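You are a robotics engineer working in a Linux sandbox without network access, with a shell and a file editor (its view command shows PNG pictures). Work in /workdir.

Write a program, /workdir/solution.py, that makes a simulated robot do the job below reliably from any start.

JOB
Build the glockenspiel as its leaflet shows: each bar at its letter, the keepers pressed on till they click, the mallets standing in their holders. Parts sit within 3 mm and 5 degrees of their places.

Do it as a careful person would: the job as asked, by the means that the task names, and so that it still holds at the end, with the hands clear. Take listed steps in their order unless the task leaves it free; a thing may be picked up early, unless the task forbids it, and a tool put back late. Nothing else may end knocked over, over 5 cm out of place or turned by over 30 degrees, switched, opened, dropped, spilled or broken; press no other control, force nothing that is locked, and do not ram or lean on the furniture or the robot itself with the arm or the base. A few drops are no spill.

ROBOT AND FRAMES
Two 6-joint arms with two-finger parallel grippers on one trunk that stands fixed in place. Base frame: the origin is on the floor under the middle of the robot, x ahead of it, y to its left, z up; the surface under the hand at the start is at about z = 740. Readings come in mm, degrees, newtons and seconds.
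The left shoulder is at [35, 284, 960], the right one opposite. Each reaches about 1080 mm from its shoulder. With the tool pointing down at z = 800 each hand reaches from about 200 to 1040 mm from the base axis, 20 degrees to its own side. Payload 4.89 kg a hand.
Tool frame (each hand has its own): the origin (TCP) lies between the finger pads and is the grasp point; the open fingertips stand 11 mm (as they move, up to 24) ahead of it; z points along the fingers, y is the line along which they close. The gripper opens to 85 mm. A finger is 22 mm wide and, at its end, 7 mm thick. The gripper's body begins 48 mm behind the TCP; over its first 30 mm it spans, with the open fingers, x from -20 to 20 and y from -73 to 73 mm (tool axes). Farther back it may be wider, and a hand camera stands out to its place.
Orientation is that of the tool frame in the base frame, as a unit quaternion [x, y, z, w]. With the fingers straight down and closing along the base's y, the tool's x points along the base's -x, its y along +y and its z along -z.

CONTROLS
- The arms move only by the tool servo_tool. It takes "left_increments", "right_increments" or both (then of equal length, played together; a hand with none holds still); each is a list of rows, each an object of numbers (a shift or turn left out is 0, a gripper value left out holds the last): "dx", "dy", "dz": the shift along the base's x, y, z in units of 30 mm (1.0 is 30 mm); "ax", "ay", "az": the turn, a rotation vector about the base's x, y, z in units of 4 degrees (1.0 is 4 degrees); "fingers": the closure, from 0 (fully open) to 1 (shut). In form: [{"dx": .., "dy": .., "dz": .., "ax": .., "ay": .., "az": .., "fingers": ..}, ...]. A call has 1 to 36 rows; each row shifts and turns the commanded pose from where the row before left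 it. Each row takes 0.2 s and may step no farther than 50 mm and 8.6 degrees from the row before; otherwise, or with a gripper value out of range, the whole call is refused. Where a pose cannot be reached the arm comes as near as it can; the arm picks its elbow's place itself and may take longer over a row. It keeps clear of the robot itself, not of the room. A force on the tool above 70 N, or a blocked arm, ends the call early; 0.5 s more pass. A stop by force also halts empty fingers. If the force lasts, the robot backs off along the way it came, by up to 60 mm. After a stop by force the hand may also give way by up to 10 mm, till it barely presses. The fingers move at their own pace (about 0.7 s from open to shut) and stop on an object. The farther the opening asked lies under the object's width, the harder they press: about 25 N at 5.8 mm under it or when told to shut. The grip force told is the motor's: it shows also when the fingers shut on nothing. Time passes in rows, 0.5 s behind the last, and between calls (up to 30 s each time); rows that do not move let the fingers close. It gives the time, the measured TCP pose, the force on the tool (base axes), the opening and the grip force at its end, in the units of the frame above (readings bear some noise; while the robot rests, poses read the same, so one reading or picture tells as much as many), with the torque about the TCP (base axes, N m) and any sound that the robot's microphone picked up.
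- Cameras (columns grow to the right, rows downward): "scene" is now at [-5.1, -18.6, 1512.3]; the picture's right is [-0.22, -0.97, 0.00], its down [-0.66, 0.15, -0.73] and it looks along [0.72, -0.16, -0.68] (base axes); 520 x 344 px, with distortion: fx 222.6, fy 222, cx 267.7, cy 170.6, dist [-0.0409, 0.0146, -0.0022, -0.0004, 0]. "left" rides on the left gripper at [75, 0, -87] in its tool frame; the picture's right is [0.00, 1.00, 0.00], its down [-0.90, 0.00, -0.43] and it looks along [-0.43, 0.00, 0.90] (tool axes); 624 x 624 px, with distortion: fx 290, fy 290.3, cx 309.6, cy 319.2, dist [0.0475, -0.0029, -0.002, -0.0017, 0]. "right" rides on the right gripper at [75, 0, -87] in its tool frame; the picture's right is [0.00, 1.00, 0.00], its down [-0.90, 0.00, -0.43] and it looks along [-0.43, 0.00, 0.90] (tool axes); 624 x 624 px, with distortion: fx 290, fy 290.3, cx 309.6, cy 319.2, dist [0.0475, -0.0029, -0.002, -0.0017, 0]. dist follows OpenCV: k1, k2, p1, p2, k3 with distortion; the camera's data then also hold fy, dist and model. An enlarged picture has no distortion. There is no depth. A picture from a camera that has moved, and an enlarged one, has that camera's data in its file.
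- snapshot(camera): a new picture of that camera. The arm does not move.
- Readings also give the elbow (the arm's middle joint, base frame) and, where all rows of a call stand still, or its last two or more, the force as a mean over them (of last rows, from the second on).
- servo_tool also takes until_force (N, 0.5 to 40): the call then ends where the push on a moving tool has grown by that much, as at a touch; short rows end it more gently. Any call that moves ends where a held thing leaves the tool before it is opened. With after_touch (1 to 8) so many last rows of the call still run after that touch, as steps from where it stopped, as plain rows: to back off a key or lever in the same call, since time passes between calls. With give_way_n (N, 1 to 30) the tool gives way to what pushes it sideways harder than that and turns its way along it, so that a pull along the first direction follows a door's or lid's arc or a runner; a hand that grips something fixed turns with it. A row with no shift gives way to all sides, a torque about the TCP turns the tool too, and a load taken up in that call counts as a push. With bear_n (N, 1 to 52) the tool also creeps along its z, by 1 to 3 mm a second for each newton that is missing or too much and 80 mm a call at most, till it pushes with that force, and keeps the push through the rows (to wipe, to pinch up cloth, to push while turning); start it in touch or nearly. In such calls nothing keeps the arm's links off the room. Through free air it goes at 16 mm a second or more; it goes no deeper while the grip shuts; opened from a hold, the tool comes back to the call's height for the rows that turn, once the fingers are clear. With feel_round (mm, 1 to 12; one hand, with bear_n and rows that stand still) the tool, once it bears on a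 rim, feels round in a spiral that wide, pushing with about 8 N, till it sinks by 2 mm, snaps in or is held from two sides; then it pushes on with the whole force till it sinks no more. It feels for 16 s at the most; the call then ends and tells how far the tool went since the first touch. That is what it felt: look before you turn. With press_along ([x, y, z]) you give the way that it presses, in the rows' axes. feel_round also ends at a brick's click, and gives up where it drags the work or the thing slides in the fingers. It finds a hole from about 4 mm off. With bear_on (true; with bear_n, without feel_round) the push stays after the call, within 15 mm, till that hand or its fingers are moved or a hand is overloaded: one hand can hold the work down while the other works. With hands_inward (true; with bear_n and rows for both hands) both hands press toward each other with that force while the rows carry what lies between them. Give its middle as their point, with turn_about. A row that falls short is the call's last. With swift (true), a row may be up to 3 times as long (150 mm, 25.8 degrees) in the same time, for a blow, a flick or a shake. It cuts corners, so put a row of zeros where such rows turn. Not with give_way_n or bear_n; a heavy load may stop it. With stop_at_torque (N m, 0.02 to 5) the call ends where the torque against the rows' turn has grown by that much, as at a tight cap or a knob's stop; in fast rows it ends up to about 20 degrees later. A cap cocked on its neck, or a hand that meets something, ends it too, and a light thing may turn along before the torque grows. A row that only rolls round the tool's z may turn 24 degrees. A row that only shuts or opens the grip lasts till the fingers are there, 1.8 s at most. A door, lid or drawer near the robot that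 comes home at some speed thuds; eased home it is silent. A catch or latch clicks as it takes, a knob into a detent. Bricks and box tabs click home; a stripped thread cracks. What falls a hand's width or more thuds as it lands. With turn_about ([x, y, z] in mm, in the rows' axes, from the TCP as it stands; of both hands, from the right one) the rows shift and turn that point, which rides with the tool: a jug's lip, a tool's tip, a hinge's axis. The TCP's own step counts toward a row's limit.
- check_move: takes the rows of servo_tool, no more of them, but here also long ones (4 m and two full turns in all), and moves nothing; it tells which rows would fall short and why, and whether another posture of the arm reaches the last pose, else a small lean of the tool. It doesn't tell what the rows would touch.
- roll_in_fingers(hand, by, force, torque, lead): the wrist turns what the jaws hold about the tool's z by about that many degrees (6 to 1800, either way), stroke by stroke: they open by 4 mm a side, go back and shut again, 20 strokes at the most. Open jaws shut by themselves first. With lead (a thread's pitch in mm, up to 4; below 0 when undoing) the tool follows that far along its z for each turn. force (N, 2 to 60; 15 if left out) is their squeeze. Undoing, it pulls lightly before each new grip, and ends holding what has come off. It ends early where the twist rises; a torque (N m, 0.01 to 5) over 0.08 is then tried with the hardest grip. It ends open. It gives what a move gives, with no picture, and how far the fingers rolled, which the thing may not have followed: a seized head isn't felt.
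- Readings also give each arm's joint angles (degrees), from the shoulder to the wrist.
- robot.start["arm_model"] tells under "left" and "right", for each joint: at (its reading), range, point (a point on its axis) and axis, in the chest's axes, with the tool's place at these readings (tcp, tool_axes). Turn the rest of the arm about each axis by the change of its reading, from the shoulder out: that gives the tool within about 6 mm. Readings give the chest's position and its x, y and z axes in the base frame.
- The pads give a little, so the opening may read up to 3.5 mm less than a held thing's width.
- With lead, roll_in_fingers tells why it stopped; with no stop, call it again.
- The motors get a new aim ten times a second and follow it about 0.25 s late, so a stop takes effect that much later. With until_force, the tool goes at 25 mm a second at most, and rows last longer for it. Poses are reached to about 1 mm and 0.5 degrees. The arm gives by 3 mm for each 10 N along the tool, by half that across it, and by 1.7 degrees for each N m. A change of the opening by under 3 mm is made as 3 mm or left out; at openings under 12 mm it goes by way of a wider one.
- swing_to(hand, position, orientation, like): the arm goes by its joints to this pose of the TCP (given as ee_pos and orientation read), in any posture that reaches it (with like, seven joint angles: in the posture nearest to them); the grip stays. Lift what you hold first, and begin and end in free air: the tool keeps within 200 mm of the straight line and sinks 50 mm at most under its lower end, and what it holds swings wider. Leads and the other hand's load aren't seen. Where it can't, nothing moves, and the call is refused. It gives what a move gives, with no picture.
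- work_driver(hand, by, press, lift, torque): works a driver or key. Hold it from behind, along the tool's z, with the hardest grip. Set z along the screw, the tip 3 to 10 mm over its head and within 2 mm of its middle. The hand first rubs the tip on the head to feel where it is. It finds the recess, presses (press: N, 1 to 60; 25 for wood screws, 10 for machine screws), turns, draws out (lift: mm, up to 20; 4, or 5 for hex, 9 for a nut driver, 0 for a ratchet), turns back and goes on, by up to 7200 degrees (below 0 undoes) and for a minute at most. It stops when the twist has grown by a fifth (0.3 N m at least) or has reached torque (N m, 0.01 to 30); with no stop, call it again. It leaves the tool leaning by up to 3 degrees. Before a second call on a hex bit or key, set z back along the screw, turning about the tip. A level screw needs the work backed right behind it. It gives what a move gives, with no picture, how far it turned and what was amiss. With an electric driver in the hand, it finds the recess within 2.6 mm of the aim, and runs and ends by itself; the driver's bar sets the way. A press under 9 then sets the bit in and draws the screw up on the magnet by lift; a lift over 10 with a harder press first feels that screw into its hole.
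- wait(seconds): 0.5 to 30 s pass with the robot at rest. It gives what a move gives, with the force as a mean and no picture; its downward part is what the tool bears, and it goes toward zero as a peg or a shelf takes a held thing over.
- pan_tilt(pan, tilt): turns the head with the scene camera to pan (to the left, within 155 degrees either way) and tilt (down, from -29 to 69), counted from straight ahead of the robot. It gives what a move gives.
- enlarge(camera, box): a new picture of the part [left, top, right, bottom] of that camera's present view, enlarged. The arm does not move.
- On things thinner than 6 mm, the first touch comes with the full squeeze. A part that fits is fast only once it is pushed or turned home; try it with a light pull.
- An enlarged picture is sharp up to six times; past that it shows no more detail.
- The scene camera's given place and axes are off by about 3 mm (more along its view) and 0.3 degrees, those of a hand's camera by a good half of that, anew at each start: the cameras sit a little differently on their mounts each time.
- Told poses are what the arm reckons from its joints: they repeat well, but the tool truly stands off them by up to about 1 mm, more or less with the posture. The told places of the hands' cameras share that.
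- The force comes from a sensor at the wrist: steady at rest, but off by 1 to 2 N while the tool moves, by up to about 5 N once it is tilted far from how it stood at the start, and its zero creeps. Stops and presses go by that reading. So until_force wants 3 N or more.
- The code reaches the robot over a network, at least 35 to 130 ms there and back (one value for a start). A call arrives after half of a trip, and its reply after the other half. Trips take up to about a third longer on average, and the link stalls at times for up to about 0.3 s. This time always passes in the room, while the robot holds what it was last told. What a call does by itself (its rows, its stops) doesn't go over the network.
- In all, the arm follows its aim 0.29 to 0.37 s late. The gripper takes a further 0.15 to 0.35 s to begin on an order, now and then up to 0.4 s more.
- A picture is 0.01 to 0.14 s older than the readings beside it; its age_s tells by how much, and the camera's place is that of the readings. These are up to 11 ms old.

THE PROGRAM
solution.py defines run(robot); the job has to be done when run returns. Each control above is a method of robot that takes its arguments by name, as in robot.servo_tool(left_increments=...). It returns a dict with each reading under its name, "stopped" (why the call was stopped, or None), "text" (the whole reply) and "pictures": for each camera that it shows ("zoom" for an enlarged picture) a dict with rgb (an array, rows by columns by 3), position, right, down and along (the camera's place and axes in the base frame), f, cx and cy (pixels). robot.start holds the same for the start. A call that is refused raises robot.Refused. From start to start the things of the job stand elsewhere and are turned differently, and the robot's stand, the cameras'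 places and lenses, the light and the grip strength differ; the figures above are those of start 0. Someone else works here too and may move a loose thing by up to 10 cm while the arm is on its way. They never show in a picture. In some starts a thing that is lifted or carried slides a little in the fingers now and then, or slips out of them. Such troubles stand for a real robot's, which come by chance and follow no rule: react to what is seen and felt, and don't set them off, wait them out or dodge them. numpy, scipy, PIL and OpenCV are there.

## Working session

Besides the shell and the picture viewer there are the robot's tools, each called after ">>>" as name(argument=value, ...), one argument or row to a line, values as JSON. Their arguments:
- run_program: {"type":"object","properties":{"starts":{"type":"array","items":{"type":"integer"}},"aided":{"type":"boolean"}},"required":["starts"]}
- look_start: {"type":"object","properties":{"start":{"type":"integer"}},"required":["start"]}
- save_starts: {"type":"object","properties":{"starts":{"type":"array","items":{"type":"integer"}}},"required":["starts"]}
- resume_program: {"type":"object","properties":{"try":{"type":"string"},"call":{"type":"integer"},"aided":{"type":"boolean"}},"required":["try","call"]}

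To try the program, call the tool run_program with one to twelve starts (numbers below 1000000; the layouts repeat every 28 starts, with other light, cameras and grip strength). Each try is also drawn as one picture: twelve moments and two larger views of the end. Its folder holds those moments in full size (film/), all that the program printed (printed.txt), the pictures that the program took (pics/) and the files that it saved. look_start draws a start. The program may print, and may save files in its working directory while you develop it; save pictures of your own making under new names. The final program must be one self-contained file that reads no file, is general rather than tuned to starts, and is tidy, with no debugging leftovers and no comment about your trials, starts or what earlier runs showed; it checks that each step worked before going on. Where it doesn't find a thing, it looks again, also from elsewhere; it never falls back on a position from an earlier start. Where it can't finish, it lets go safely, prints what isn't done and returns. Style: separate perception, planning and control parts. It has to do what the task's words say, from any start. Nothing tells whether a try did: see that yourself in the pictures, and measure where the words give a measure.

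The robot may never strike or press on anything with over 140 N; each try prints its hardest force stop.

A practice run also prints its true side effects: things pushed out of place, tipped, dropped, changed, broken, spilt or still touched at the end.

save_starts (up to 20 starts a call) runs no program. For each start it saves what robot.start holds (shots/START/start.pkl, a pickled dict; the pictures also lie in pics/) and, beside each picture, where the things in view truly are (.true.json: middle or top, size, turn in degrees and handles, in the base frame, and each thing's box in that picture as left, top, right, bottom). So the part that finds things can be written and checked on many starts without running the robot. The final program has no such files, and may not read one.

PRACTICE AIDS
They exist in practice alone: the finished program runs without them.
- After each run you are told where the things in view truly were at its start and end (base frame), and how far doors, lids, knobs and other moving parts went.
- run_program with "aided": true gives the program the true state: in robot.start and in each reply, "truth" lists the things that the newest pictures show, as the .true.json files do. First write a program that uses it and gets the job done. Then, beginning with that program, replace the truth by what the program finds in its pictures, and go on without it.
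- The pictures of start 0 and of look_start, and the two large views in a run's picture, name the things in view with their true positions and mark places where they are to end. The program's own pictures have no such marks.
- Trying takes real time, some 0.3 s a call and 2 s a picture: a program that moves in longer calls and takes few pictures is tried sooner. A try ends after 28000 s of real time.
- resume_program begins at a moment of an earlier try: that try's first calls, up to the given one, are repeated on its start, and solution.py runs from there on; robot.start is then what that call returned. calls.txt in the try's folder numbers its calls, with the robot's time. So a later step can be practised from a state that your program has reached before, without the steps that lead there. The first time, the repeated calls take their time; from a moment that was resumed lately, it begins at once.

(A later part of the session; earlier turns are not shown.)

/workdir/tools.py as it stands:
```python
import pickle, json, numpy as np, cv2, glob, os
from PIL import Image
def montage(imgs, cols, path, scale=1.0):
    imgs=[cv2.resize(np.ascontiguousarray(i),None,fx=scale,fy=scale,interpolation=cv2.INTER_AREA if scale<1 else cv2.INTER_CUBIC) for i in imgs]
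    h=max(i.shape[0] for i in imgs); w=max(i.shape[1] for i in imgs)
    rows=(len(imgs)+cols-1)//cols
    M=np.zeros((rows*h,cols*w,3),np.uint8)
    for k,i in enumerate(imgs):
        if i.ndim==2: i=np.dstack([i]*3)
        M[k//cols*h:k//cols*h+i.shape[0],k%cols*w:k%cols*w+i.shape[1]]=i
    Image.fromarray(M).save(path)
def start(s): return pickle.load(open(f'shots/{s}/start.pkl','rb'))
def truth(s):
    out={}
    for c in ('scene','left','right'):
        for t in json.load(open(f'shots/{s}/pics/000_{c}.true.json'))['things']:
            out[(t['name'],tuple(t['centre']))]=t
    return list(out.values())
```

View /workdir/v/a.png

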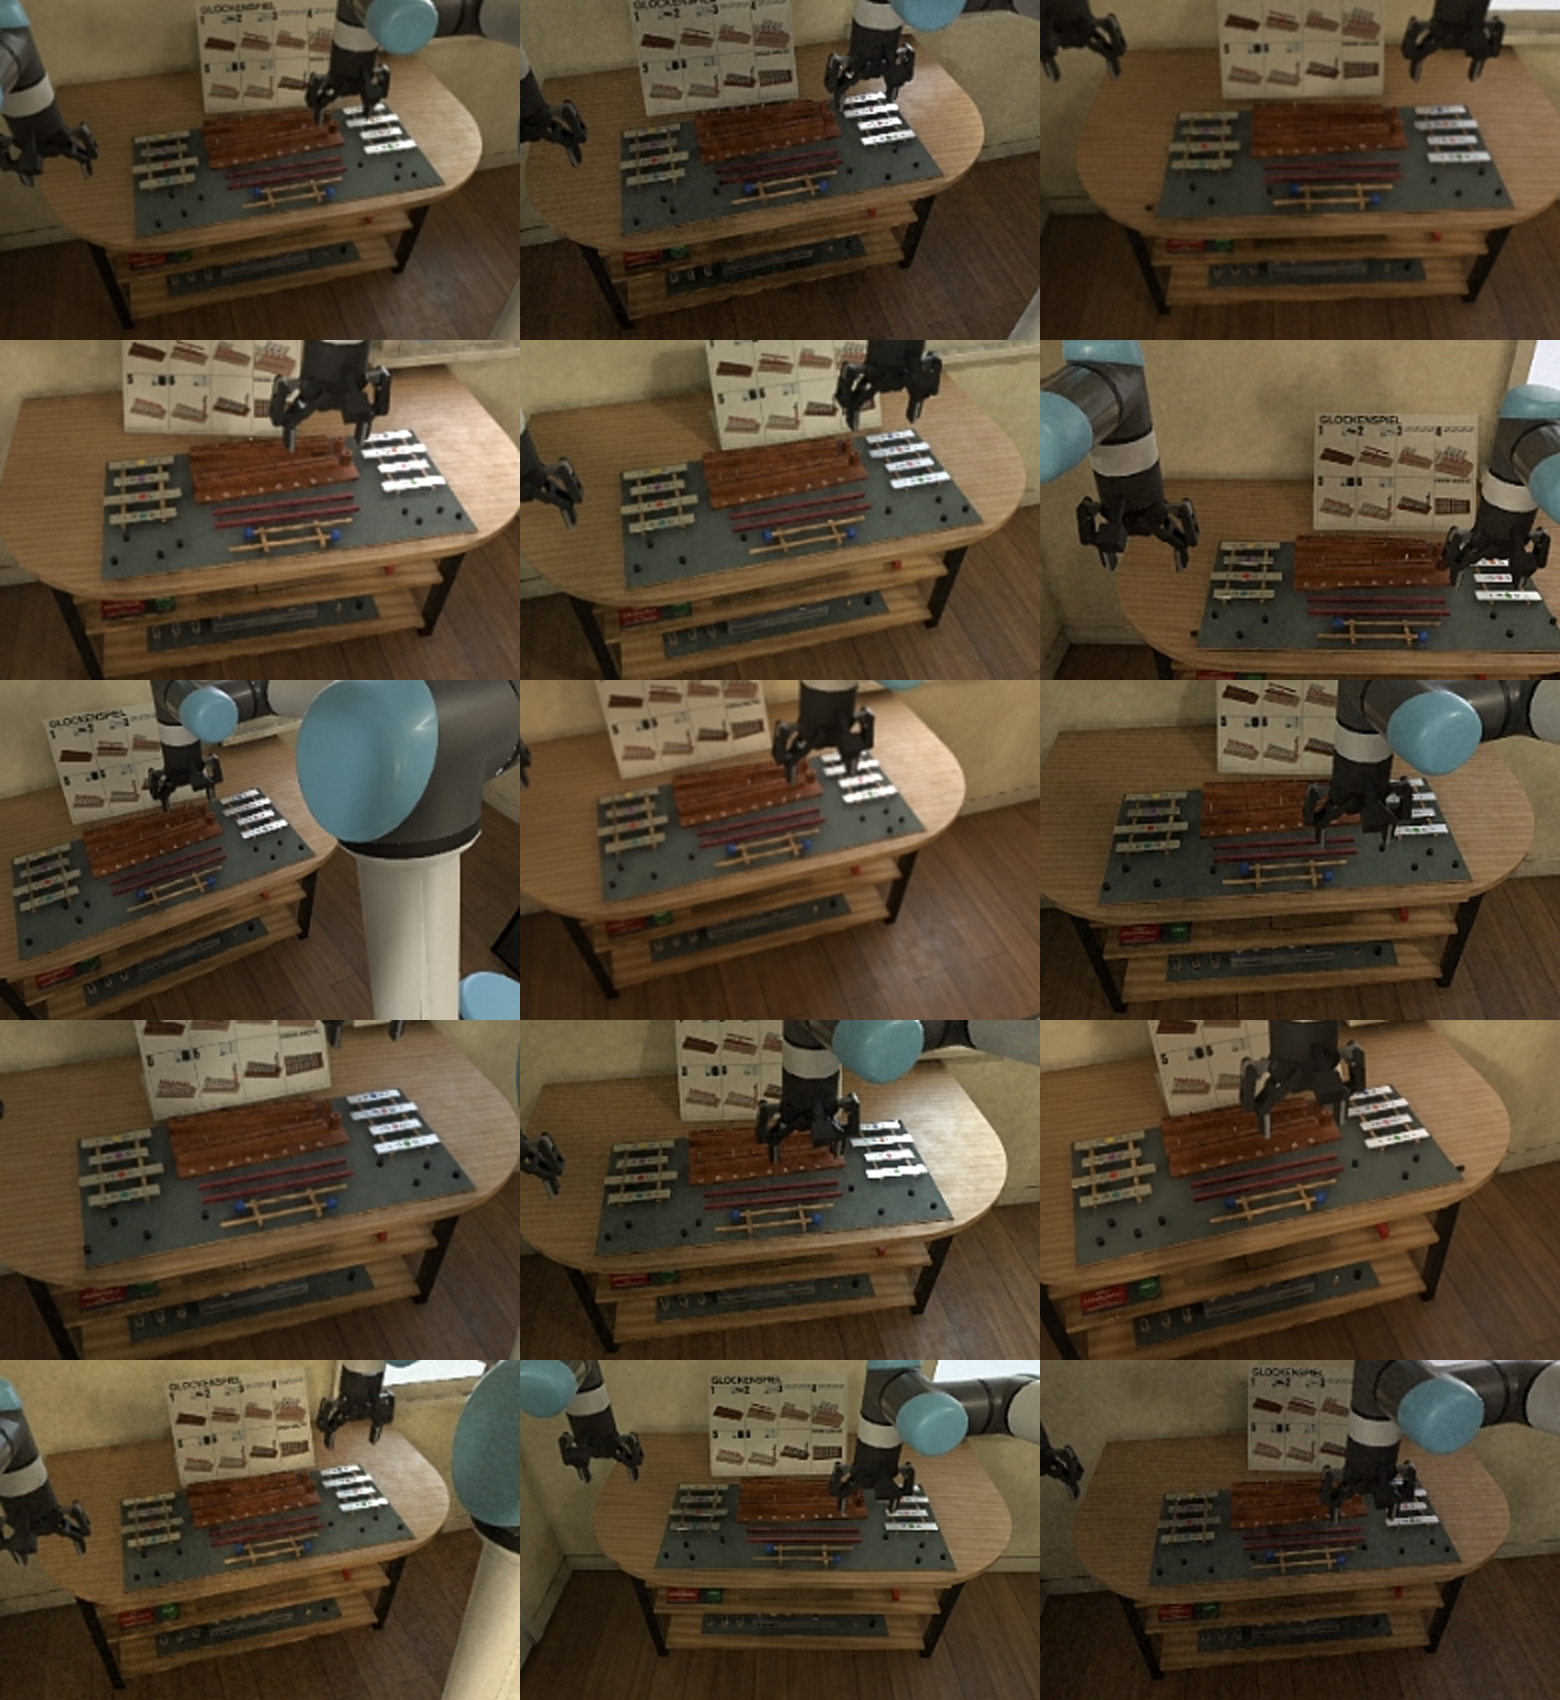

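```bash
cd /workdir && python3 -c "
from tools import *
for s in range(28):
    T=truth(s)
    f=[t for t in T if t['name']=='felt strip'][0]
    o=np.array(f['centre'])
    print(s,f['centre'],f['yaw'],' '.join(t['name'].replace(' note bar','').replace('rubber keeper','k').replace(' ','')+'(%d,%d,%d)'%(*(np.array(t['centre'])-o)[:2],t['yaw']) for t in T if t['name'][:3]!='fel'))
"
cat > solution.py <<'EOF'
import numpy as np
from scipy.spatial.transform import Rotation as R
def move(robot,hand,st,pos,rot=None,fingers=None,**kw):
    p=np.array(st[hand+'_ee_pos']); r=R.from_quat(st[hand+'_orientation'])
    d=np.array(pos)-p
    rv=np.degrees((rot*r.inv()).as_rotvec()) if rot is not None else np.zeros(3)
    n=int(max(1,np.ceil(np.linalg.norm(d)/40),np.ceil(np.linalg.norm(rv)/8)))
    row=dict(dx=d[0]/n/30,dy=d[1]/n/30,dz=d[2]/n/30,ax=rv[0]/n/4,ay=rv[1]/n/4,az=rv[2]/n/4)
    if fingers is not None: row['fingers']=fingers
    r=robot.servo_tool(**{hand+'_increments':[row]*n},**kw)
    print(r['text'], list(r['pictures']) if 'pictures' in r else None)
    return r
DOWN=R.from_quat([0,1,0,0])
def run(robot):
    st=robot.start
    st=move(robot,'right',st,[500,-500,1100],DOWN)
    r=robot.enlarge(camera='scene',box=[230,85,320,135])
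    print(r['text'])
    r=robot.enlarge(camera='scene',box=[235,135,320,195])
    st=move(robot,'right',st,[800,-264,950],R.from_euler('y',-40,degrees=True)*DOWN)
    robot.snapshot(camera='right')
    st=move(robot,'right',st,[850,-264,900],R.from_euler('y',-50,degrees=True)*DOWN)
    robot.snapshot(camera='right')
    st=move(robot,'right',st,[870,-264,900],DOWN)
    robot.snapshot(camera='right')
    st=move(robot,'right',st,[920,-264,900],R.from_euler('y',15,degrees=True)*DOWN)
    robot.snapshot(camera='right')
EOF
```

```text
0 [763.0, -264.0, 753.0] -90.0 mallet(-111,21,0) mallet(-76,-11,180) lowc(66,287,0) d(123,-287,0) e(180,287,0) f(9,-287,0) g(9,287,0) a(180,-287,0) b(123,287,0) highc(66,-287,0) k(-55,215,-90) k(-32,-188,2) k(-95,258,-90) k(-95,-258,-90)
1 [763.0, -214.0, 753.0] -90.0 mallet(-111,21,0) mallet(-76,-11,-180) lowc(66,287,0) d(123,-287,0) e(180,287,0) f(9,-287,0) g(9,287,0) a(180,-287,0) b(123,287,0) highc(66,-287,0) k(-64,159,171) k(-72,-155,60) k(-95,258,-90) k(-112,-234,56)
2 [763.0, -114.0, 753.0] -90.0 mallet(-111,21,0) mallet(-76,-11,180) lowc(66,287,0) d(123,-287,0) e(180,287,0) f(9,-287,0) g(9,287,0) a(180,-287,0) b(123,287,0) highc(66,-287,0) k(-72,138,-157) k(-55,-215,-90) k(-95,258,-90) k(-95,-258,-90)
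3 [763.0, -214.0, 753.0] -90.0 mallet(-111,21,0) mallet(-76,-11,180) lowc(66,287,0) d(123,-287,0) e(180,287,0) f(9,-287,0) g(9,287,0) a(180,-287,0) b(123,287,0) highc(66,-287,0) k(-73,220,51) k(-64,-240,-145) k(-95,258,-90) k(-95,-258,-90)
4 [763.0, -264.0, 753.0] -90.0 mallet(-111,21,0) mallet(-76,-11,180) lowc(66,287,0) d(123,-287,0) e(180,287,0) f(9,-287,0) g(9,287,0) a(180,-287,0) b(123,287,0) highc(66,-287,0) k(-64,132,62) k(-60,-181,-70) k(-95,258,-90) k(-110,-285,36)
5 [813.0, -164.0, 753.0] -90.0 mallet(-111,21,0) mallet(-76,-11,180) lowc(66,287,0) d(123,-287,0) e(180,287,0) f(9,-287,0) g(9,287,0) a(180,-287,0) b(123,287,0) highc(66,-287,0) k(-61,236,129) k(-44,-240,175) k(-104,284,-98) k(-95,-258,-90)
6 [763.0, -164.0, 753.0] -90.0 mallet(-111,21,0) mallet(-76,-11,180) lowc(66,287,0) d(123,-287,0) e(180,287,0) f(9,-287,0) g(9,287,0) a(180,-287,0) b(123,287,0) highc(66,-287,0) k(-43,210,-48) k(-48,-231,-66) k(-82,235,-7) k(-95,-258,-90)
7 [763.0, -214.0, 753.0] -90.0 mallet(-111,21,0) mallet(-76,-11,180) lowc(66,287,0) d(123,-287,0) e(180,287,0) f(9,-287,0) g(9,287,0) a(180,-287,0) b(123,287,0) highc(66,-287,0) k(-64,173,-23) k(-61,-236,-122) k(-95,258,-90) k(-114,-281,78)
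8 [813.0, -64.0, 753.0] -90.0 mallet(-111,21,0) mallet(-76,-11,180) lowc(66,287,0) d(123,-287,0) e(180,287,0) f(9,-287,0) g(9,287,0) a(180,-287,0) b(123,287,0) highc(66,-287,0) k(-68,149,-8) k(-33,-204,104) k(-95,258,-90) k(-49,326,-72)
9 [763.0, -264.0, 753.0] -90.0 mallet(-111,21,0) mallet(-76,-11,180) lowc(66,287,0) d(123,-287,0) e(180,287,0) f(9,-287,0) g(9,287,0) a(180,-287,0) b(123,287,0) highc(66,-287,0) k(-74,151,178) k(-26,-213,139) k(-95,258,-90) k(-95,-258,-90)
10 [763.0, -114.0, 753.0] -90.0 mallet(-111,21,0) mallet(-76,-11,180) lowc(66,287,0) d(123,-287,0) e(180,287,0) f(9,-287,0) g(9,287,0) a(180,-287,0) b(123,287,0) highc(66,-287,0) k(-80,163,167) k(-23,-174,37) k(-104,192,-22) k(-100,-219,-82)
11 [813.0, -214.0, 753.0] -90.0 mallet(-111,21,0) mallet(-76,-11,-180) lowc(66,287,0) d(123,-287,0) e(180,287,0) f(9,-287,0) g(9,287,0) a(180,-287,0) b(123,287,0) highc(66,-287,0) k(-76,213,32) k(-95,258,-90) k(-95,-258,-90) k(-55,301,-90)
12 [813.0, -264.0, 753.0] -90.0 mallet(-111,21,0) mallet(-76,-11,180) lowc(66,287,0) d(123,-287,0) e(180,287,0) f(9,-287,0) g(9,287,0) a(180,-287,0) b(123,287,0) highc(66,-287,0) k(-42,230,52) k(-37,-171,-156) k(-101,290,80) k(-79,-242,175)
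13 [813.0, -64.0, 753.0] -90.0 mallet(-111,21,0) mallet(-76,-11,180) lowc(66,287,0) d(123,-287,0) e(180,287,0) f(9,-287,0) g(9,287,0) a(180,-287,0) b(123,287,0) highc(66,-287,0) k(-38,210,75) k(-24,-214,14) k(-100,279,-127) k(-108,-279,-28)
14 [813.0, -114.0, 753.0] -90.0 mallet(-111,21,0) mallet(-76,-11,180) lowc(66,287,0) d(123,-287,0) e(180,287,0) f(9,-287,0) g(9,287,0) a(180,-287,0) b(123,287,0) highc(66,-287,0) k(-71,128,49) k(-68,-144,-129) k(-101,226,-79) k(-69,290,20)
15 [813.0, -214.0, 753.0] -90.0 mallet(-111,21,0) mallet(-76,-11,180) lowc(66,287,0) d(123,-287,0) e(180,287,0) f(9,-287,0) g(9,287,0) a(180,-287,0) b(123,287,0) highc(66,-287,0) k(-37,233,-76) k(-78,-197,87) k(-95,258,-90) k(-95,-258,-90)
16 [813.0, -114.0, 753.0] -90.0 mallet(-111,21,0) mallet(-76,-11,180) lowc(66,287,0) d(123,-287,0) e(180,287,0) f(9,-287,0) g(9,287,0) a(180,-287,0) b(123,287,0) highc(66,-287,0) k(-63,162,-124) k(-57,-182,-48) k(-44,192,-89) k(-106,-240,-176)
17 [813.0, -114.0, 753.0] -90.0 mallet(-111,21,0) mallet(-76,-11,180) lowc(66,287,0) d(123,-287,0) e(180,287,0) f(9,-287,0) g(9,287,0) a(180,-287,0) b(123,287,0) highc(66,-287,0) k(-68,134,92) k(-74,-168,67) k(-83,213,29) k(-115,-255,47)
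18 [810.0, -237.0, 753.0] 92.0 mallet(-108,44,0) mallet(-73,12,180) lowc(69,310,0) d(126,-264,0) e(183,310,0) f(12,-264,0) g(12,310,0) a(183,-264,0) b(126,310,0) highc(69,-264,0) k(-52,238,-90) k(-41,-219,-78) k(-101,307,122) k(-92,-235,-90)
19 [762.0, -134.0, 753.0] 95.0 mallet(-110,41,0) mallet(-75,9,180) lowc(67,307,0) d(124,-267,0) e(181,307,0) f(10,-267,0) g(10,307,0) a(181,-267,0) b(124,307,0) highc(67,-267,0) k(-77,225,-60) k(-54,-195,-90) k(-94,301,34) k(-94,-238,-90)
20 [763.0, -114.0, 753.0] -90.0 mallet(-111,21,0) mallet(-76,-11,180) lowc(66,287,0) d(123,-287,0) e(180,287,0) f(9,-287,0) g(9,287,0) a(180,-287,0) b(123,287,0) highc(66,-287,0) k(-25,226,89) k(-77,-155,-3) k(-113,274,89) k(-95,-258,-90)
21 [813.0, -264.0, 753.0] -90.0 mallet(-111,21,0) mallet(-76,-11,-180) lowc(66,287,0) d(123,-287,0) e(180,287,0) f(9,-287,0) g(9,287,0) a(180,-287,0) b(123,287,0) highc(66,-287,0) k(-73,142,71) k(-41,-175,88) k(-80,235,-97) k(-94,-199,75)
22 [763.0, -214.0, 753.0] -90.0 mallet(-111,21,0) mallet(-76,-11,180) lowc(66,287,0) d(123,-287,0) e(180,287,0) f(9,-287,0) g(9,287,0) a(180,-287,0) b(123,287,0) highc(66,-287,0) k(-49,175,-130) k(-48,-189,-14) k(-95,258,-90) k(-103,-239,-19)
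23 [813.0, -214.0, 753.0] -90.0 mallet(-111,21,0) mallet(-76,-11,180) lowc(66,287,0) d(123,-287,0) e(180,287,0) f(9,-287,0) g(9,287,0) a(180,-287,0) b(123,287,0) highc(66,-287,0) k(-24,222,-152) k(-57,-180,133) k(-95,258,-90) k(-115,-220,93)
24 [813.0, -114.0, 753.0] -90.0 mallet(-111,21,0) mallet(-76,-11,180) lowc(66,287,0) d(123,-287,0) e(180,287,0) f(9,-287,0) g(9,287,0) a(180,-287,0) b(123,287,0) highc(66,-287,0) k(-41,235,6) k(-46,-182,99) k(-113,287,-116) k(-104,-274,113)
25 [763.0, -214.0, 753.0] -90.0 mallet(-111,21,0) mallet(-76,-11,180) lowc(66,287,0) d(123,-287,0) e(180,287,0) f(9,-287,0) g(9,287,0) a(180,-287,0) b(123,287,0) highc(66,-287,0) k(-74,139,27) k(-42,-199,-55) k(-95,258,-90) k(-95,-258,-90)
26 [813.0, -164.0, 753.0] -90.0 mallet(-111,21,0) mallet(-76,-11,180) lowc(66,287,0) d(123,-287,0) e(180,287,0) f(9,-287,0) g(9,287,0) a(180,-287,0) b(123,287,0) highc(66,-287,0) k(-76,154,66) k(-55,-215,-90) k(-95,258,-90) k(-108,-278,176)
27 [763.0, -264.0, 753.0] -90.0 mallet(-111,21,0) mallet(-76,-11,180) lowc(66,287,0) d(123,-287,0) e(180,287,0) f(9,-287,0) g(9,287,0) a(180,-287,0) b(123,287,0) highc(66,-287,0) k(-24,217,-70) k(-33,-199,-168) k(-95,258,-90) k(-111,-223,-57)
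```

>>> run_program(
  starts=[0],
  aided=true,
)

```text
start 0: the program ran to its end; ended at 11 s after 11 calls; force stops 0; side effects: none; picture: runs/003_start0/film.png
truly, at the start (base frame, mm): felt strip middle [763.0, -264.0, 753.0], turned -90.0 degrees; mallet middle [652.0, -243.0, 761.0], turned 0.0 degrees; felt strip middle [726.0, -264.0, 753.0], turned -90.0 degrees; mallet middle [687.0, -275.0, 761.0], turned 180.0 degrees; low c note bar middle [829.0, 23.0, 758.0], turned 0.0 degrees; d note bar middle [886.0, -551.0, 758.0], turned 0.0 degrees; e note bar middle [943.0, 23.0, 758.0], turned 0.0 degrees; f note bar middle [772.0, -551.0, 758.0], turned 0.0 degrees; g note bar middle [772.0, 23.0, 758.0], turned 0.0 degrees; a note bar middle [943.0, -551.0, 758.0], turned 0.0 degrees; b note bar middle [886.0, 23.0, 758.0], turned 0.0 degrees; high c note bar middle [829.0, -551.0, 758.0], turned 0.0 degrees; rubber keeper middle [708.0, -49.0, 755.0], turned -90.0 degrees; rubber keeper middle [731.0, -452.0, 755.0], turned 2.0 degrees; rubber keeper middle [668.0, -6.0, 755.0], turned -90.0 degrees; rubber keeper middle [668.0, -522.0, 755.0], turned -90.0 degrees
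truly, at the end (base frame, mm): felt strip middle [763.0, -264.0, 753.0], turned -90.0 degrees; mallet middle [652.0, -243.0, 761.0], turned 0.0 degrees; felt strip middle [726.0, -264.0, 753.0], turned -90.0 degrees; mallet middle [687.0, -275.0, 761.0], turned 180.0 degrees; low c note bar middle [829.0, 23.0, 758.0], turned 0.0 degrees; d note bar middle [886.0, -551.0, 758.0], turned 0.0 degrees; e note bar middle [943.0, 23.0, 758.0], turned 0.0 degrees; f note bar middle [772.0, -551.0, 758.0], turned 0.0 degrees; g note bar middle [772.0, 23.0, 758.0], turned 0.0 degrees; a note bar middle [943.0, -551.0, 758.0], turned 0.0 degrees; b note bar middle [886.0, 23.0, 758.0], turned 0.0 degrees; high c note bar middle [829.0, -551.0, 758.0], turned 0.0 degrees; rubber keeper middle [708.0, -49.0, 755.0], turned -90.0 degrees; rubber keeper middle [731.0, -452.0, 755.0], turned 2.0 degrees; rubber keeper middle [668.0, -6.0, 755.0], turned -90.0 degrees; rubber keeper middle [730.0, 17.0, 755.0], turned 18.0 degrees
.3]
left_orientation: [0.001, 1.0, -0.001, 0.0]
left_ft_force: [0.1, 0.1, 0.1]
left_ft_torque: [-0.02, 0.04, -0.01]
left_finger_gap: 85.1
left_gripper_force: 0.0
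left_joint angles: [10.5, 11.9, 0.0, 98.6, 110.5, 89.9, 10.4]
left_elbow: [145.2, 396.9, 1376.1]
right_ee_pos: [850.1, -263.9, 900.8]
right_orientation: [-0.001, 0.907, -0.001, 0.422]
right_ft_force: [0.7, -2.7, -1.3]
right_ft_torque: [0.27, -0.08, 0.29]
right_finger_gap: 85.1
right_gripper_force: 0.0
right_joint angles: [2.1, 42.4, 0.0, 96.2, 188.4, 91.7, 1.3]
right_elbow: [345.8, -402.1, 1273.8]
right joints allow a turn about the tool's z of: [170.0, -170.0]
chest position: [0.0, 0.0, 959.9]
chest axes: [[1.0, 0.0, 0.0], [0.0, 1.0, 0.0], [0.0, 0.0, 1.0]]
head pan, tilt: [-12.9, 42.8] []
t: 8.9
left_ee_pos: [581.4, 186.7, 996.3]
left_orientation: [0.001, 1.0, -0.001, 0.0]
left_ft_force: [-0.2, -0.2, 0.4]
left_ft_torque: [0.02, -0.03, -0.01]
left_finger_gap: 85.1
left_gripper_force: 0.1
left_joint angles: [10.5, 11.9, 0.0, 98.6, 110.5, 89.9, 10.4]
left_elbow: [145.2, 396.9, 1376.1]
right_ee_pos: [869.2, -263.6, 900.2]
right_orientation: [0.001, 1.0, -0.001, 0.003]
right_ft_force: [0.0, 0.2, 0.1]
right_ft_torque: [-0.04, 0.0, 0.01]
right_finger_gap: 85.1
right_gripper_force: 0.0
right_joint angles: [1.6, 50.9, 0.0, 51.9, 103.1, 90.1, 1.7]
right_elbow: [389.0, -403.9, 1228.0]
right joints allow a turn about the tool's z of: [170.0, -170.0]
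chest position: [0.0, 0.1, 959.9]
chest axes: [[1.0, 0.0, 0.0], [0.0, 1.0, -0.0001], [0.0, 0.0001, 1.0]]
head pan, tilt: [-12.9, 42.8] []
t: 10.5
left_ee_pos: [581.5, 186.8, 996.3]
left_orientation: [0.001, 1.0, -0.001, 0.0]
left_ft_force: [-0.2, 0.5, 0.1]
left_ft_torque: [-0.07, 0.0, -0.01]
left_finger_gap: 85.1
left_gripper_force: 0.0
left_joint angles: [10.5, 11.9, 0.0, 98.6, 110.5, 89.9, 10.4]
left_elbow: [145.2, 396.9, 1376.1]
right_ee_pos: [904.6, -264.9, 899.3]
right_orientation: [0.0, 0.996, 0.002, -0.09]
right_ft_force: [-0.5, 0.1, 1.1]
right_ft_torque: [-0.02, -0.1, 0.01]
right_finger_gap: 85.1
right_gripper_force: 0.0
right_joint angles: [1.3, 74.0, 0.0, 4.5, 68.2, 89.6, 1.3]
right_elbow: [467.9, -403.9, 1077.1]
right hand out of reach, approached as far as the arm can: row 2 (row 2: joint 3 at its end (1 is at the shoulder); short by 16.0 mm and 5.0 degrees)
right joints allow a turn about the tool's z of: [170.0, -170.0]
chest position: [0.0, 0.0, 959.9]
chest axes: [[1.0, 0.0, 0.0], [0.0, 1.0, 0.0], [0.0, 0.0, 1.0]]
head pan, tilt: [-12.9, 42.8] []
```

```bash
cd /workdir && ls -R runs/003_start0; cat runs/003_start0/calls.txt; head -60 runs/003_start0/printed.txt | tail -35; cat runs/003_start0/pics/*zoom*.json | head -c 1500
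```

```text
runs/003_start0:
calls.txt
film
film.png
pics
printed.txt
solution.py

runs/003_start0/film:
00_0s.png
01_0s.png
02_5s.png
03_5s.png
04_5s.png
05_5s.png
06_10s.png
07_10s.png
08_10s.png
09_10s.png
10_11s.png
11_11s.png

runs/003_start0/pics:
000_left.json
000_left.png
000_right.json
000_right.png
000_scene.json
000_scene.png
002_zoom.json
002_zoom.png
003_zoom.json
003_zoom.png
006_right.json
006_right.png
008_right.json
008_right.png
010_right.json
010_right.png
013_right.json
013_right.png
1 1.9 s servo_tool
2 2.0 s enlarge
3 2.1 s enlarge
4 5.2 s servo_tool
5 5.3 s snapshot
6 6.6 s servo_tool
7 6.7 s snapshot
8 8.9 s servo_tool
9 8.9 s snapshot
10 10.5 s servo_tool
11 10.6 s snapshot
left_ft_force: [0.3, 0.1, -0.1]
left_ft_torque: [-0.02, 0.05, 0.0]
left_finger_gap: 85.1
left_gripper_force: 0.1
left_joint angles: [10.5, 11.9, 0.0, 98.6, 110.5, 89.9, 10.4]
left_elbow: [145.2, 396.9, 1376.1]
right_ee_pos: [800.5, -263.1, 949.9]
right_orientation: [-0.001, 0.94, -0.002, 0.34]
right_ft_force: [0.3, -2.3, -0.7]
right_ft_torque: [0.25, -0.03, 0.21]
right_finger_gap: 85.1
right_gripper_force: 0.0
right_joint angles: [2.3, 30.5, 0.0, 99.8, 170.1, 91.7, 1.5]
right_elbow: [275.9, -404.0, 1326.0]
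right joints allow a turn about the tool's z of: [170.0, -170.0]
chest position: [0.0, 0.0, 959.9]
chest axes: [[1.0, 0.0001, 0.0], [-0.0001, 1.0, 0.0], [0.0, 0.0, 1.0]]
head pan, tilt: [-12.9, 42.8] []
t: 6.6
left_ee_pos: [581.5, 186.8, 996.3]
left_orientation: [0.001, 1.0, -0.001, 0.0]
left_ft_force: [0.1, 0.1, 0.1]
left_ft_torque: [-0.02, 0.04, -0.01]
left_finger_gap: 85.1
left_gripper_force: 0.0
left_joint angles: [10.5, 11.9, 0.0, 98.6, 110.5, 89.9, 10.4]
left_elbow: [145.2, 396.9, 1376.1]
right_ee_pos: [850.1, -263.9, 900.8]
right_orientation: [-0.001, 0.907, -0.001, 0.422]
right_ft_force: [0.7, -2.7, -1.3]
right_ft_torque: [0.27, -0.08, 0.29]
right_finger_gap: 85.1
right_gripper_force: 0.0
right_joint angles: [2.1, 42.4, 0.0, 96.2, 188.4, 91.7, 1.3]
right_elbow: [345.8, -402.1, 1273.8]
{"position": [-5.2, -18.6, 1512.3], "right": [-0.2241, -0.9746, 0.0], "down": [-0.6617, 0.1521, -0.7342], "along": [0.7155, -0.1645, -0.6789], "f": 1278.9, "cx": 217.5, "cy": 523.4, "age_s": 0.12}{"position": [-5.0, -18.6, 1512.3], "right": [-0.224, -0.9746, 0.0], "down": [-0.6617, 0.1521, -0.7341], "along": [0.7155, -0.1645, -0.679], "f": 1279.5, "cx": 203.2, "cy": 205.3, "age_s": 0.12}
```

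View /workdir/runs/003_start0/film.png

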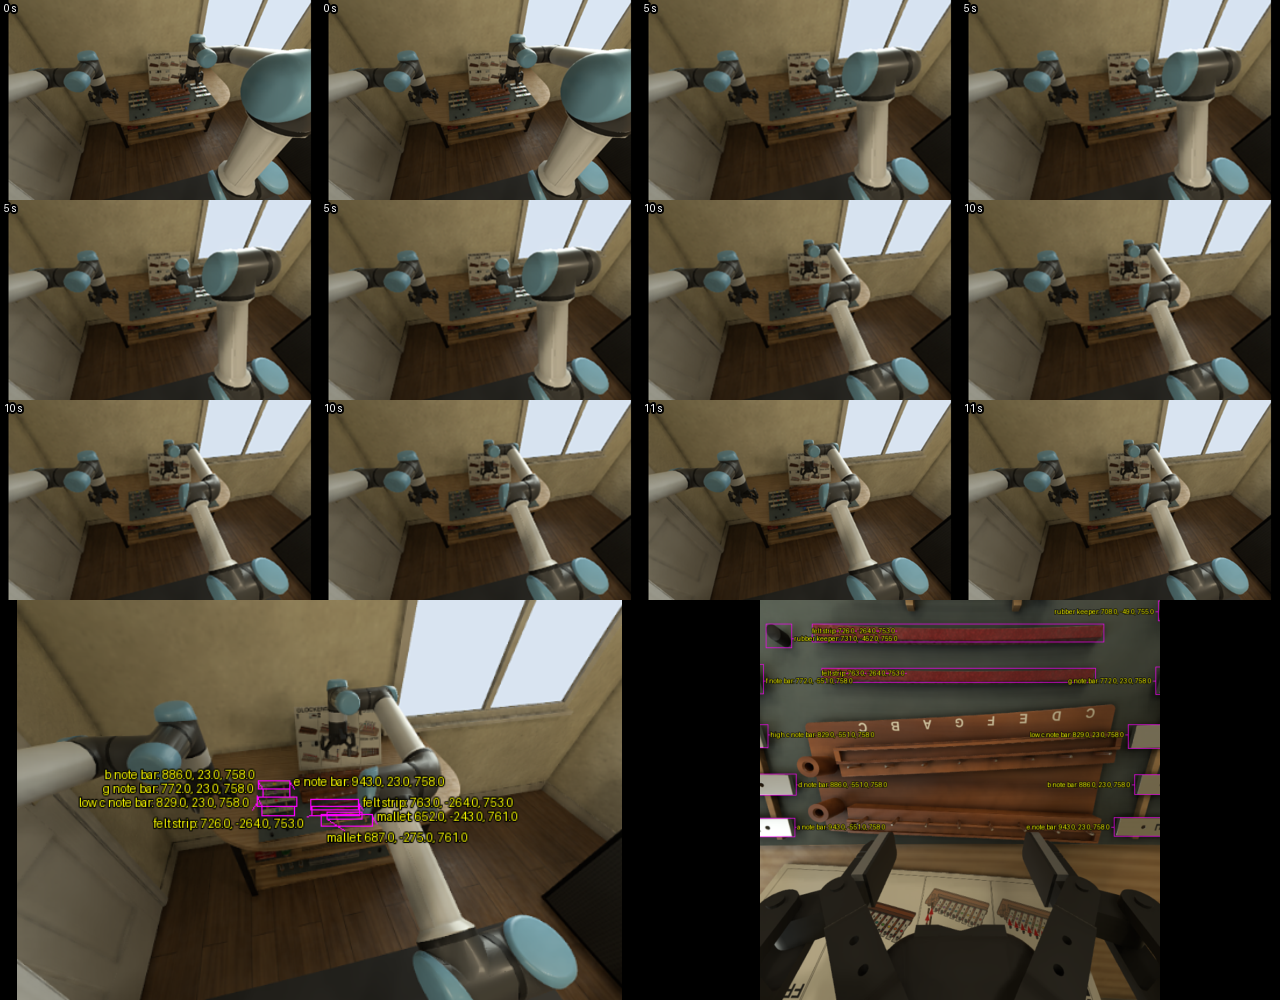

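View /workdir/runs/003_start0/pics/002_zoom.png

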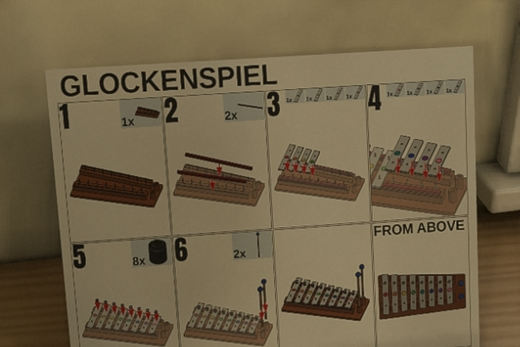

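View /workdir/runs/003_start0/pics/008_right.png

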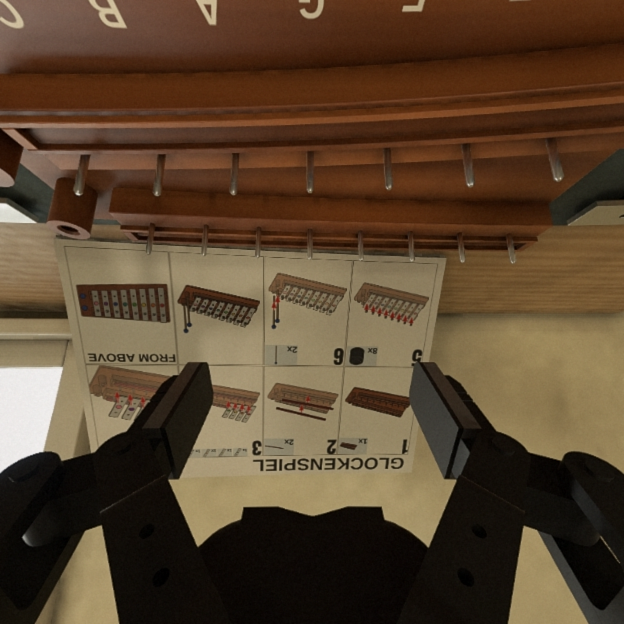

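View /workdir/runs/003_start0/pics/013_right.png

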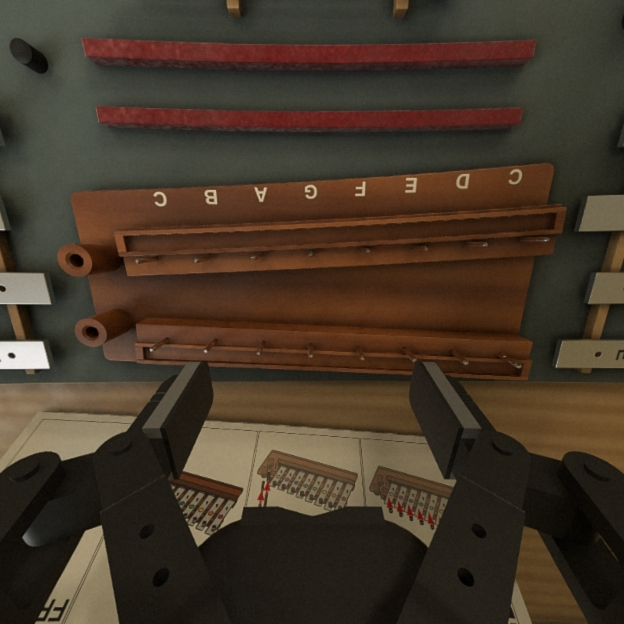

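```bash
cd /workdir && cat > lib0.py <<'EOF'
import numpy as np, pickle
from scipy.spatial.transform import Rotation as R
def move(robot,hand,st,pos,rot=None,fingers=None,**kw):
    p=np.array(st[hand+'_ee_pos']); r=R.from_quat(st[hand+'_orientation'])
    d=np.array(pos)-p
    rv=np.degrees((rot*r.inv()).as_rotvec()) if rot is not None else np.zeros(3)
    n=int(max(1,np.ceil(np.linalg.norm(d)/40),np.ceil(np.linalg.norm(rv)/8)))
    row=dict(dx=d[0]/n/30,dy=d[1]/n/30,dz=d[2]/n/30,ax=rv[0]/n/4,ay=rv[1]/n/4,az=rv[2]/n/4)
    if fingers is not None: row['fingers']=fingers
    r=robot.servo_tool(**{hand+'_increments':[row]*n+([{}]*2 if n<34 else [])},**kw)
    print(hand,np.round(pos,1),r[hand+'_ee_pos'],r['stopped'],[l for l in r['text'].split('\n') if 'reach' in l or 'sound' in l or 'heard' in l])
    return r
DOWN=R.from_quat([0,1,0,0])
def ori(yaw=0,pitch=0,roll=0):
    return R.from_euler('z',yaw,degrees=True)*R.from_euler('y',pitch,degrees=True)*R.from_euler('x',roll,degrees=True)*DOWN
def look(robot,hand,st,target,dist,rot,v=-10):
    # put target at angle v (deg, + = down) in the picture
    cam=np.array([75,0,-87.]); al=np.array([-0.431,0,0.9024]); dn=np.array([-0.9024,0,-0.431])
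    d=al*np.cos(np.radians(v))+dn*np.sin(np.radians(v))
    return move(robot,hand,st,np.array(target)-rot.apply(cam+d*dist),rot)
EOF
cat lib0.py > solution.py; cat >> solution.py <<'EOF'
def run(robot):
    st=robot.start
    st=move(robot,'right',st,[800,-264,950],ori(0,-50))
    st=move(robot,'right',st,[900,-264,900],ori(0,-65))
    robot.snapshot(camera='right')
    for y0 in (100,210):
      for x0 in (60,180,300,420):
        robot.enlarge(camera='right',box=[x0,y0,x0+140,y0+140])
    st=move(robot,'right',st,[800,-264,950],ori(0,0))
    for y in (-150,-264,-380):
        st=look(robot,'right',st,[880,y,770],190,ori(0,0))
        robot.snapshot(camera='right')
        robot.enlarge(camera='right',box=[160,120,460,420])
    st=look(robot,'right',st,[800,-551,758],190,ori(0,0))
    robot.snapshot(camera='right')
    robot.enlarge(camera='right',box=[160,120,460,420])
    st=look(robot,'right',st,[700,-480,758],190,ori(0,0))
    robot.snapshot(camera='right')
    robot.enlarge(camera='right',box=[160,120,460,420])
    st=look(robot,'right',st,[680,-264,758],190,ori(0,0))
    robot.snapshot(camera='right')
    robot.enlarge(camera='right',box=[160,120,460,420])
    st=move(robot,'right',st,[700,-264,950],ori(0,0))
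    st=look(robot,'right',st,[880,-264,770],220,ori(90,0))
    robot.snapshot(camera='right')
    st=look(robot,'right',st,[880,-400,770],200,ori(90,0))
    robot.snapshot(camera='right')
    st=move(robot,'right',st,[800,-264,950],ori(0,0))
    st=look(robot,'right',st,[880,-264,770],220,ori(-90,0))
    robot.snapshot(camera='right')
    st=look(robot,'right',st,[880,-150,770],200,ori(-90,0))
    robot.snapshot(camera='right')
EOF
```

```text
(no output)
```

>>> run_program(
  starts=[0],
  aided=true,
)

```text
start 0: the program ran to its end; ended at 38 s after 40 calls; force stops 0; side effects: none; picture: runs/004_start0/film.png
truly, at the start (base frame, mm): felt strip middle [763.0, -264.0, 753.0], turned -90.0 degrees; mallet middle [652.0, -243.0, 761.0], turned 0.0 degrees; felt strip middle [726.0, -264.0, 753.0], turned -90.0 degrees; mallet middle [687.0, -275.0, 761.0], turned 180.0 degrees; low c note bar middle [829.0, 23.0, 758.0], turned 0.0 degrees; d note bar middle [886.0, -551.0, 758.0], turned 0.0 degrees; e note bar middle [943.0, 23.0, 758.0], turned 0.0 degrees; f note bar middle [772.0, -551.0, 758.0], turned 0.0 degrees; g note bar middle [772.0, 23.0, 758.0], turned 0.0 degrees; a note bar middle [943.0, -551.0, 758.0], turned 0.0 degrees; b note bar middle [886.0, 23.0, 758.0], turned 0.0 degrees; high c note bar middle [829.0, -551.0, 758.0], turned 0.0 degrees; rubber keeper middle [708.0, -49.0, 755.0], turned -90.0 degrees; rubber keeper middle [731.0, -452.0, 755.0], turned 2.0 degrees; rubber keeper middle [668.0, -6.0, 755.0], turned -90.0 degrees; rubber keeper middle [668.0, -522.0, 755.0], turned -90.0 degrees
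truly, at the end (base frame, mm): felt strip middle [763.0, -264.0, 753.0], turned -90.0 degrees; mallet middle [652.0, -243.0, 761.0], turned 0.0 degrees; felt strip middle [726.0, -264.0, 753.0], turned -90.0 degrees; mallet middle [687.0, -275.0, 761.0], turned 180.0 degrees; low c note bar middle [829.0, 23.0, 758.0], turned 0.0 degrees; e note bar middle [943.0, 23.0, 758.0], turned 0.0 degrees; g note bar middle [772.0, 23.0, 758.0], turned 0.0 degrees; b note bar middle [886.0, 23.0, 758.0], turned 0.0 degrees; rubber keeper middle [708.0, -49.0, 755.0], turned -90.0 degrees; rubber keeper middle [668.0, -6.0, 755.0], turned -90.0 degrees; rubber keeper middle [730.0, 17.0, 755.0], turned 18.0 degrees; rubber keeper middle [651.0, 53.0, 755.0], turned -131.0 degrees; glockenspiel frame middle [881.0, -264.0, 776.0], turned -90.0 degrees; glockenspiel board middle [803.0, -264.0, 750.0], turned -90.0 degrees; glockenspiel leaflet middle [1121.0, -323.0, 873.0], turned -95.0 degrees
right [ 800 -264  950] [800.1, -263.4, 950.1] None []
right [ 900 -264  900] [900.0, -264.3, 899.7] None []
right [ 800 -264  950] [800.5, -265.1, 949.9] None []
right [ 904.1 -150.   866.1] [903.6, -149.4, 866.0] None []
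right [ 904.1 -264.   866.1] [904.5, -264.4, 866.4] None []
right [ 904.1 -380.   866.1] [903.9, -379.9, 865.5] None []
right [ 824.1 -551.   854.1] [824.1, -550.9, 854.4] None []
right [ 724.1 -480.   854.1] [723.6, -479.5, 853.5] None []
right [ 704.1 -264.   854.1] [704.8, -264.5, 854.4] None []
right [ 700 -264  950] [699.9, -263.6, 950.2] None []
right [ 880.  -247.9  895. ] [880.3, -248.6, 894.9] None []
right [ 880.  -378.6  875.7] [879.5, -378.3, 876.0] None []
right [ 800 -264  950] [801.1, -263.9, 950.2] None []
right [ 880.  -280.1  895. ] [880.0, -279.9, 894.7] None []
right [ 880.  -171.4  875.7] [879.2, -170.7, 875.7] None []
```

```bash
cd /workdir && ls runs/004_start0/pics/*.png; python3 -c "
from tools import *
fs=sorted(glob.glob('runs/004_start0/pics/*zoom.png'))
ims=[np.array(Image.open(f))[::-1,::-1,:3] for f in fs[:8]]
print([i.shape for i in ims])
montage(ims[::-1],4,'v/a.png',0.75)
"
```

```text
runs/004_start0/pics/000_left.png
runs/004_start0/pics/000_right.png
runs/004_start0/pics/000_scene.png
runs/004_start0/pics/003_right.png
runs/004_start0/pics/004_zoom.png
runs/004_start0/pics/005_zoom.png
runs/004_start0/pics/006_zoom.png
runs/004_start0/pics/007_zoom.png
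runs/004_start0/pics/008_zoom.png
runs/004_start0/pics/009_zoom.png
runs/004_start0/pics/010_zoom.png
runs/004_start0/pics/012_zoom.png
runs/004_start0/pics/016_right.png
runs/004_start0/pics/017_zoom.png
runs/004_start0/pics/019_right.png
runs/004_start0/pics/020_zoom.png
runs/004_start0/pics/022_right.png
runs/004_start0/pics/023_zoom.png
runs/004_start0/pics/026_right.png
runs/004_start0/pics/027_zoom.png
runs/004_start0/pics/029_right.png
runs/004_start0/pics/030_zoom.png
runs/004_start0/pics/032_right.png
runs/004_start0/pics/033_zoom.png
runs/004_start0/pics/037_right.png
runs/004_start0/pics/040_right.png
runs/004_start0/pics/044_right.png
runs/004_start0/pics/046_right.png
[(624, 624, 3), (624, 624, 3), (624, 624, 3), (624, 624, 3), (624, 624, 3), (624, 624, 3), (624, 624, 3), (624, 624, 3)]
```

View /workdir/v/a.png

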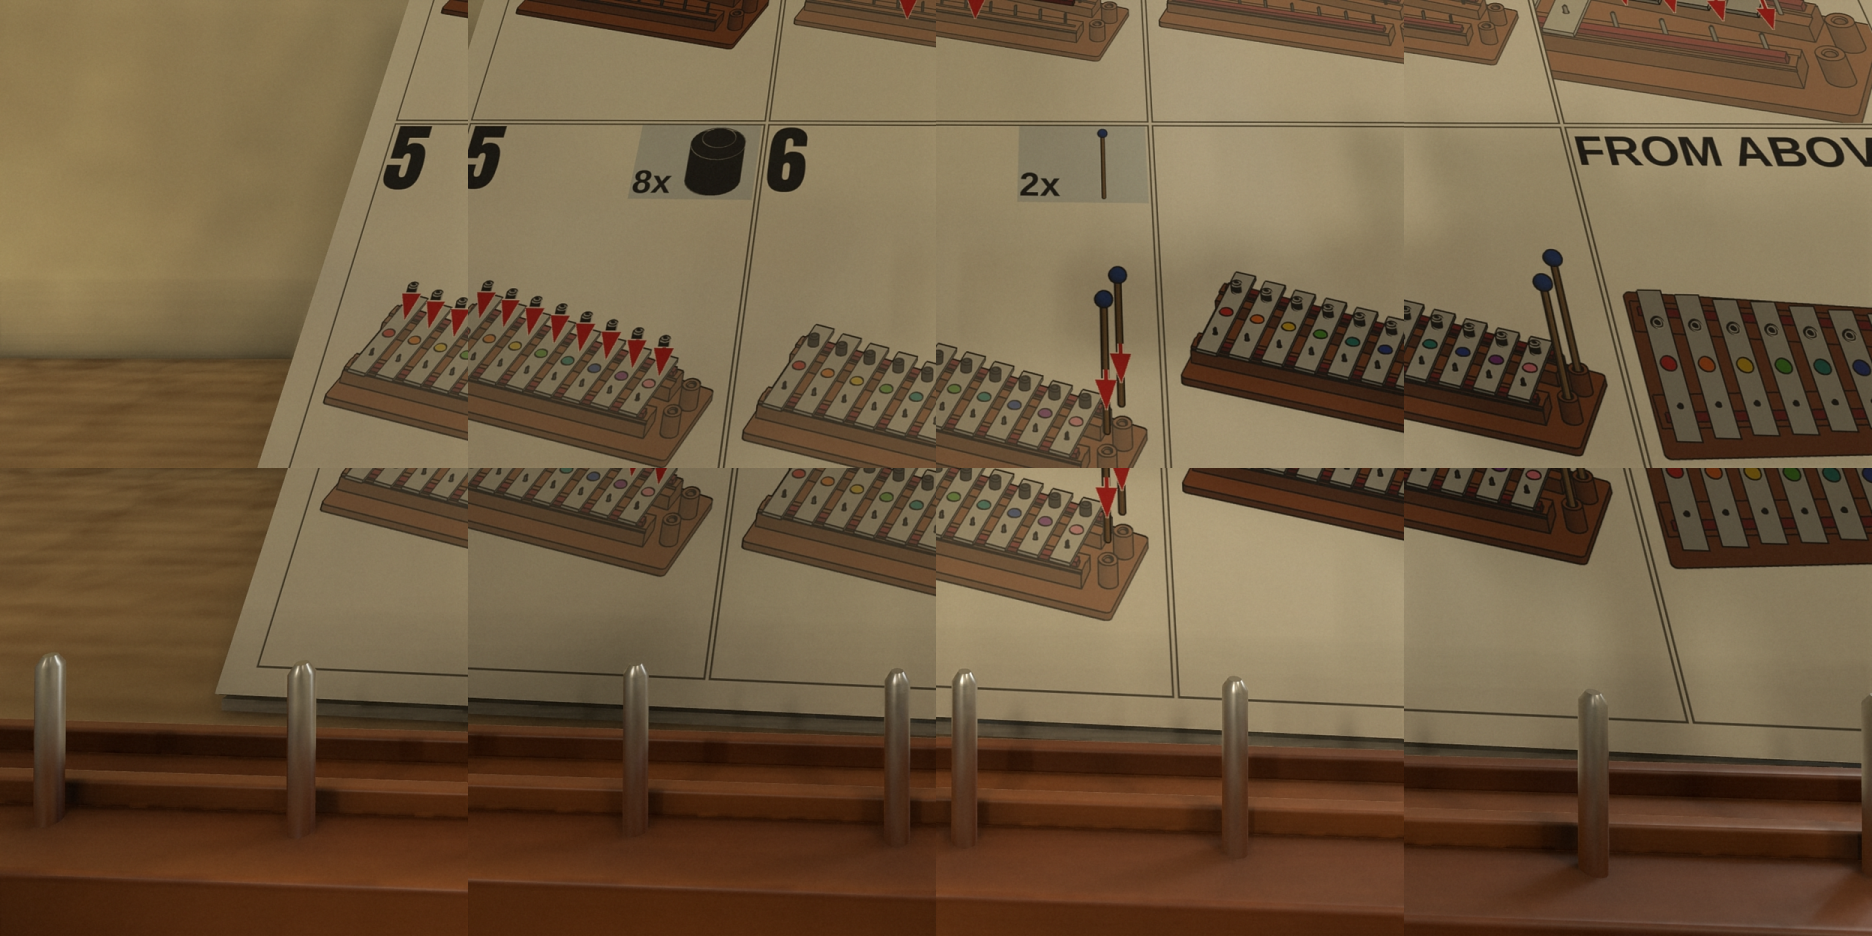

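```bash
cd /workdir && python3 -c "
from tools import *
L=lambda n:np.array(Image.open(glob.glob(f'runs/004_start0/pics/{n:03d}_*.png')[0]))[:,:,:3]
montage([L(n) for n in (16,19,22,17,20,23)],3,'v/a.png',1)
montage([L(n) for n in (26,29,32,27,30,33)],3,'v/b.png',1)
montage([L(n) for n in (37,40,44,46)],2,'v/c.png',1)
"
```

```text
(no output)
```

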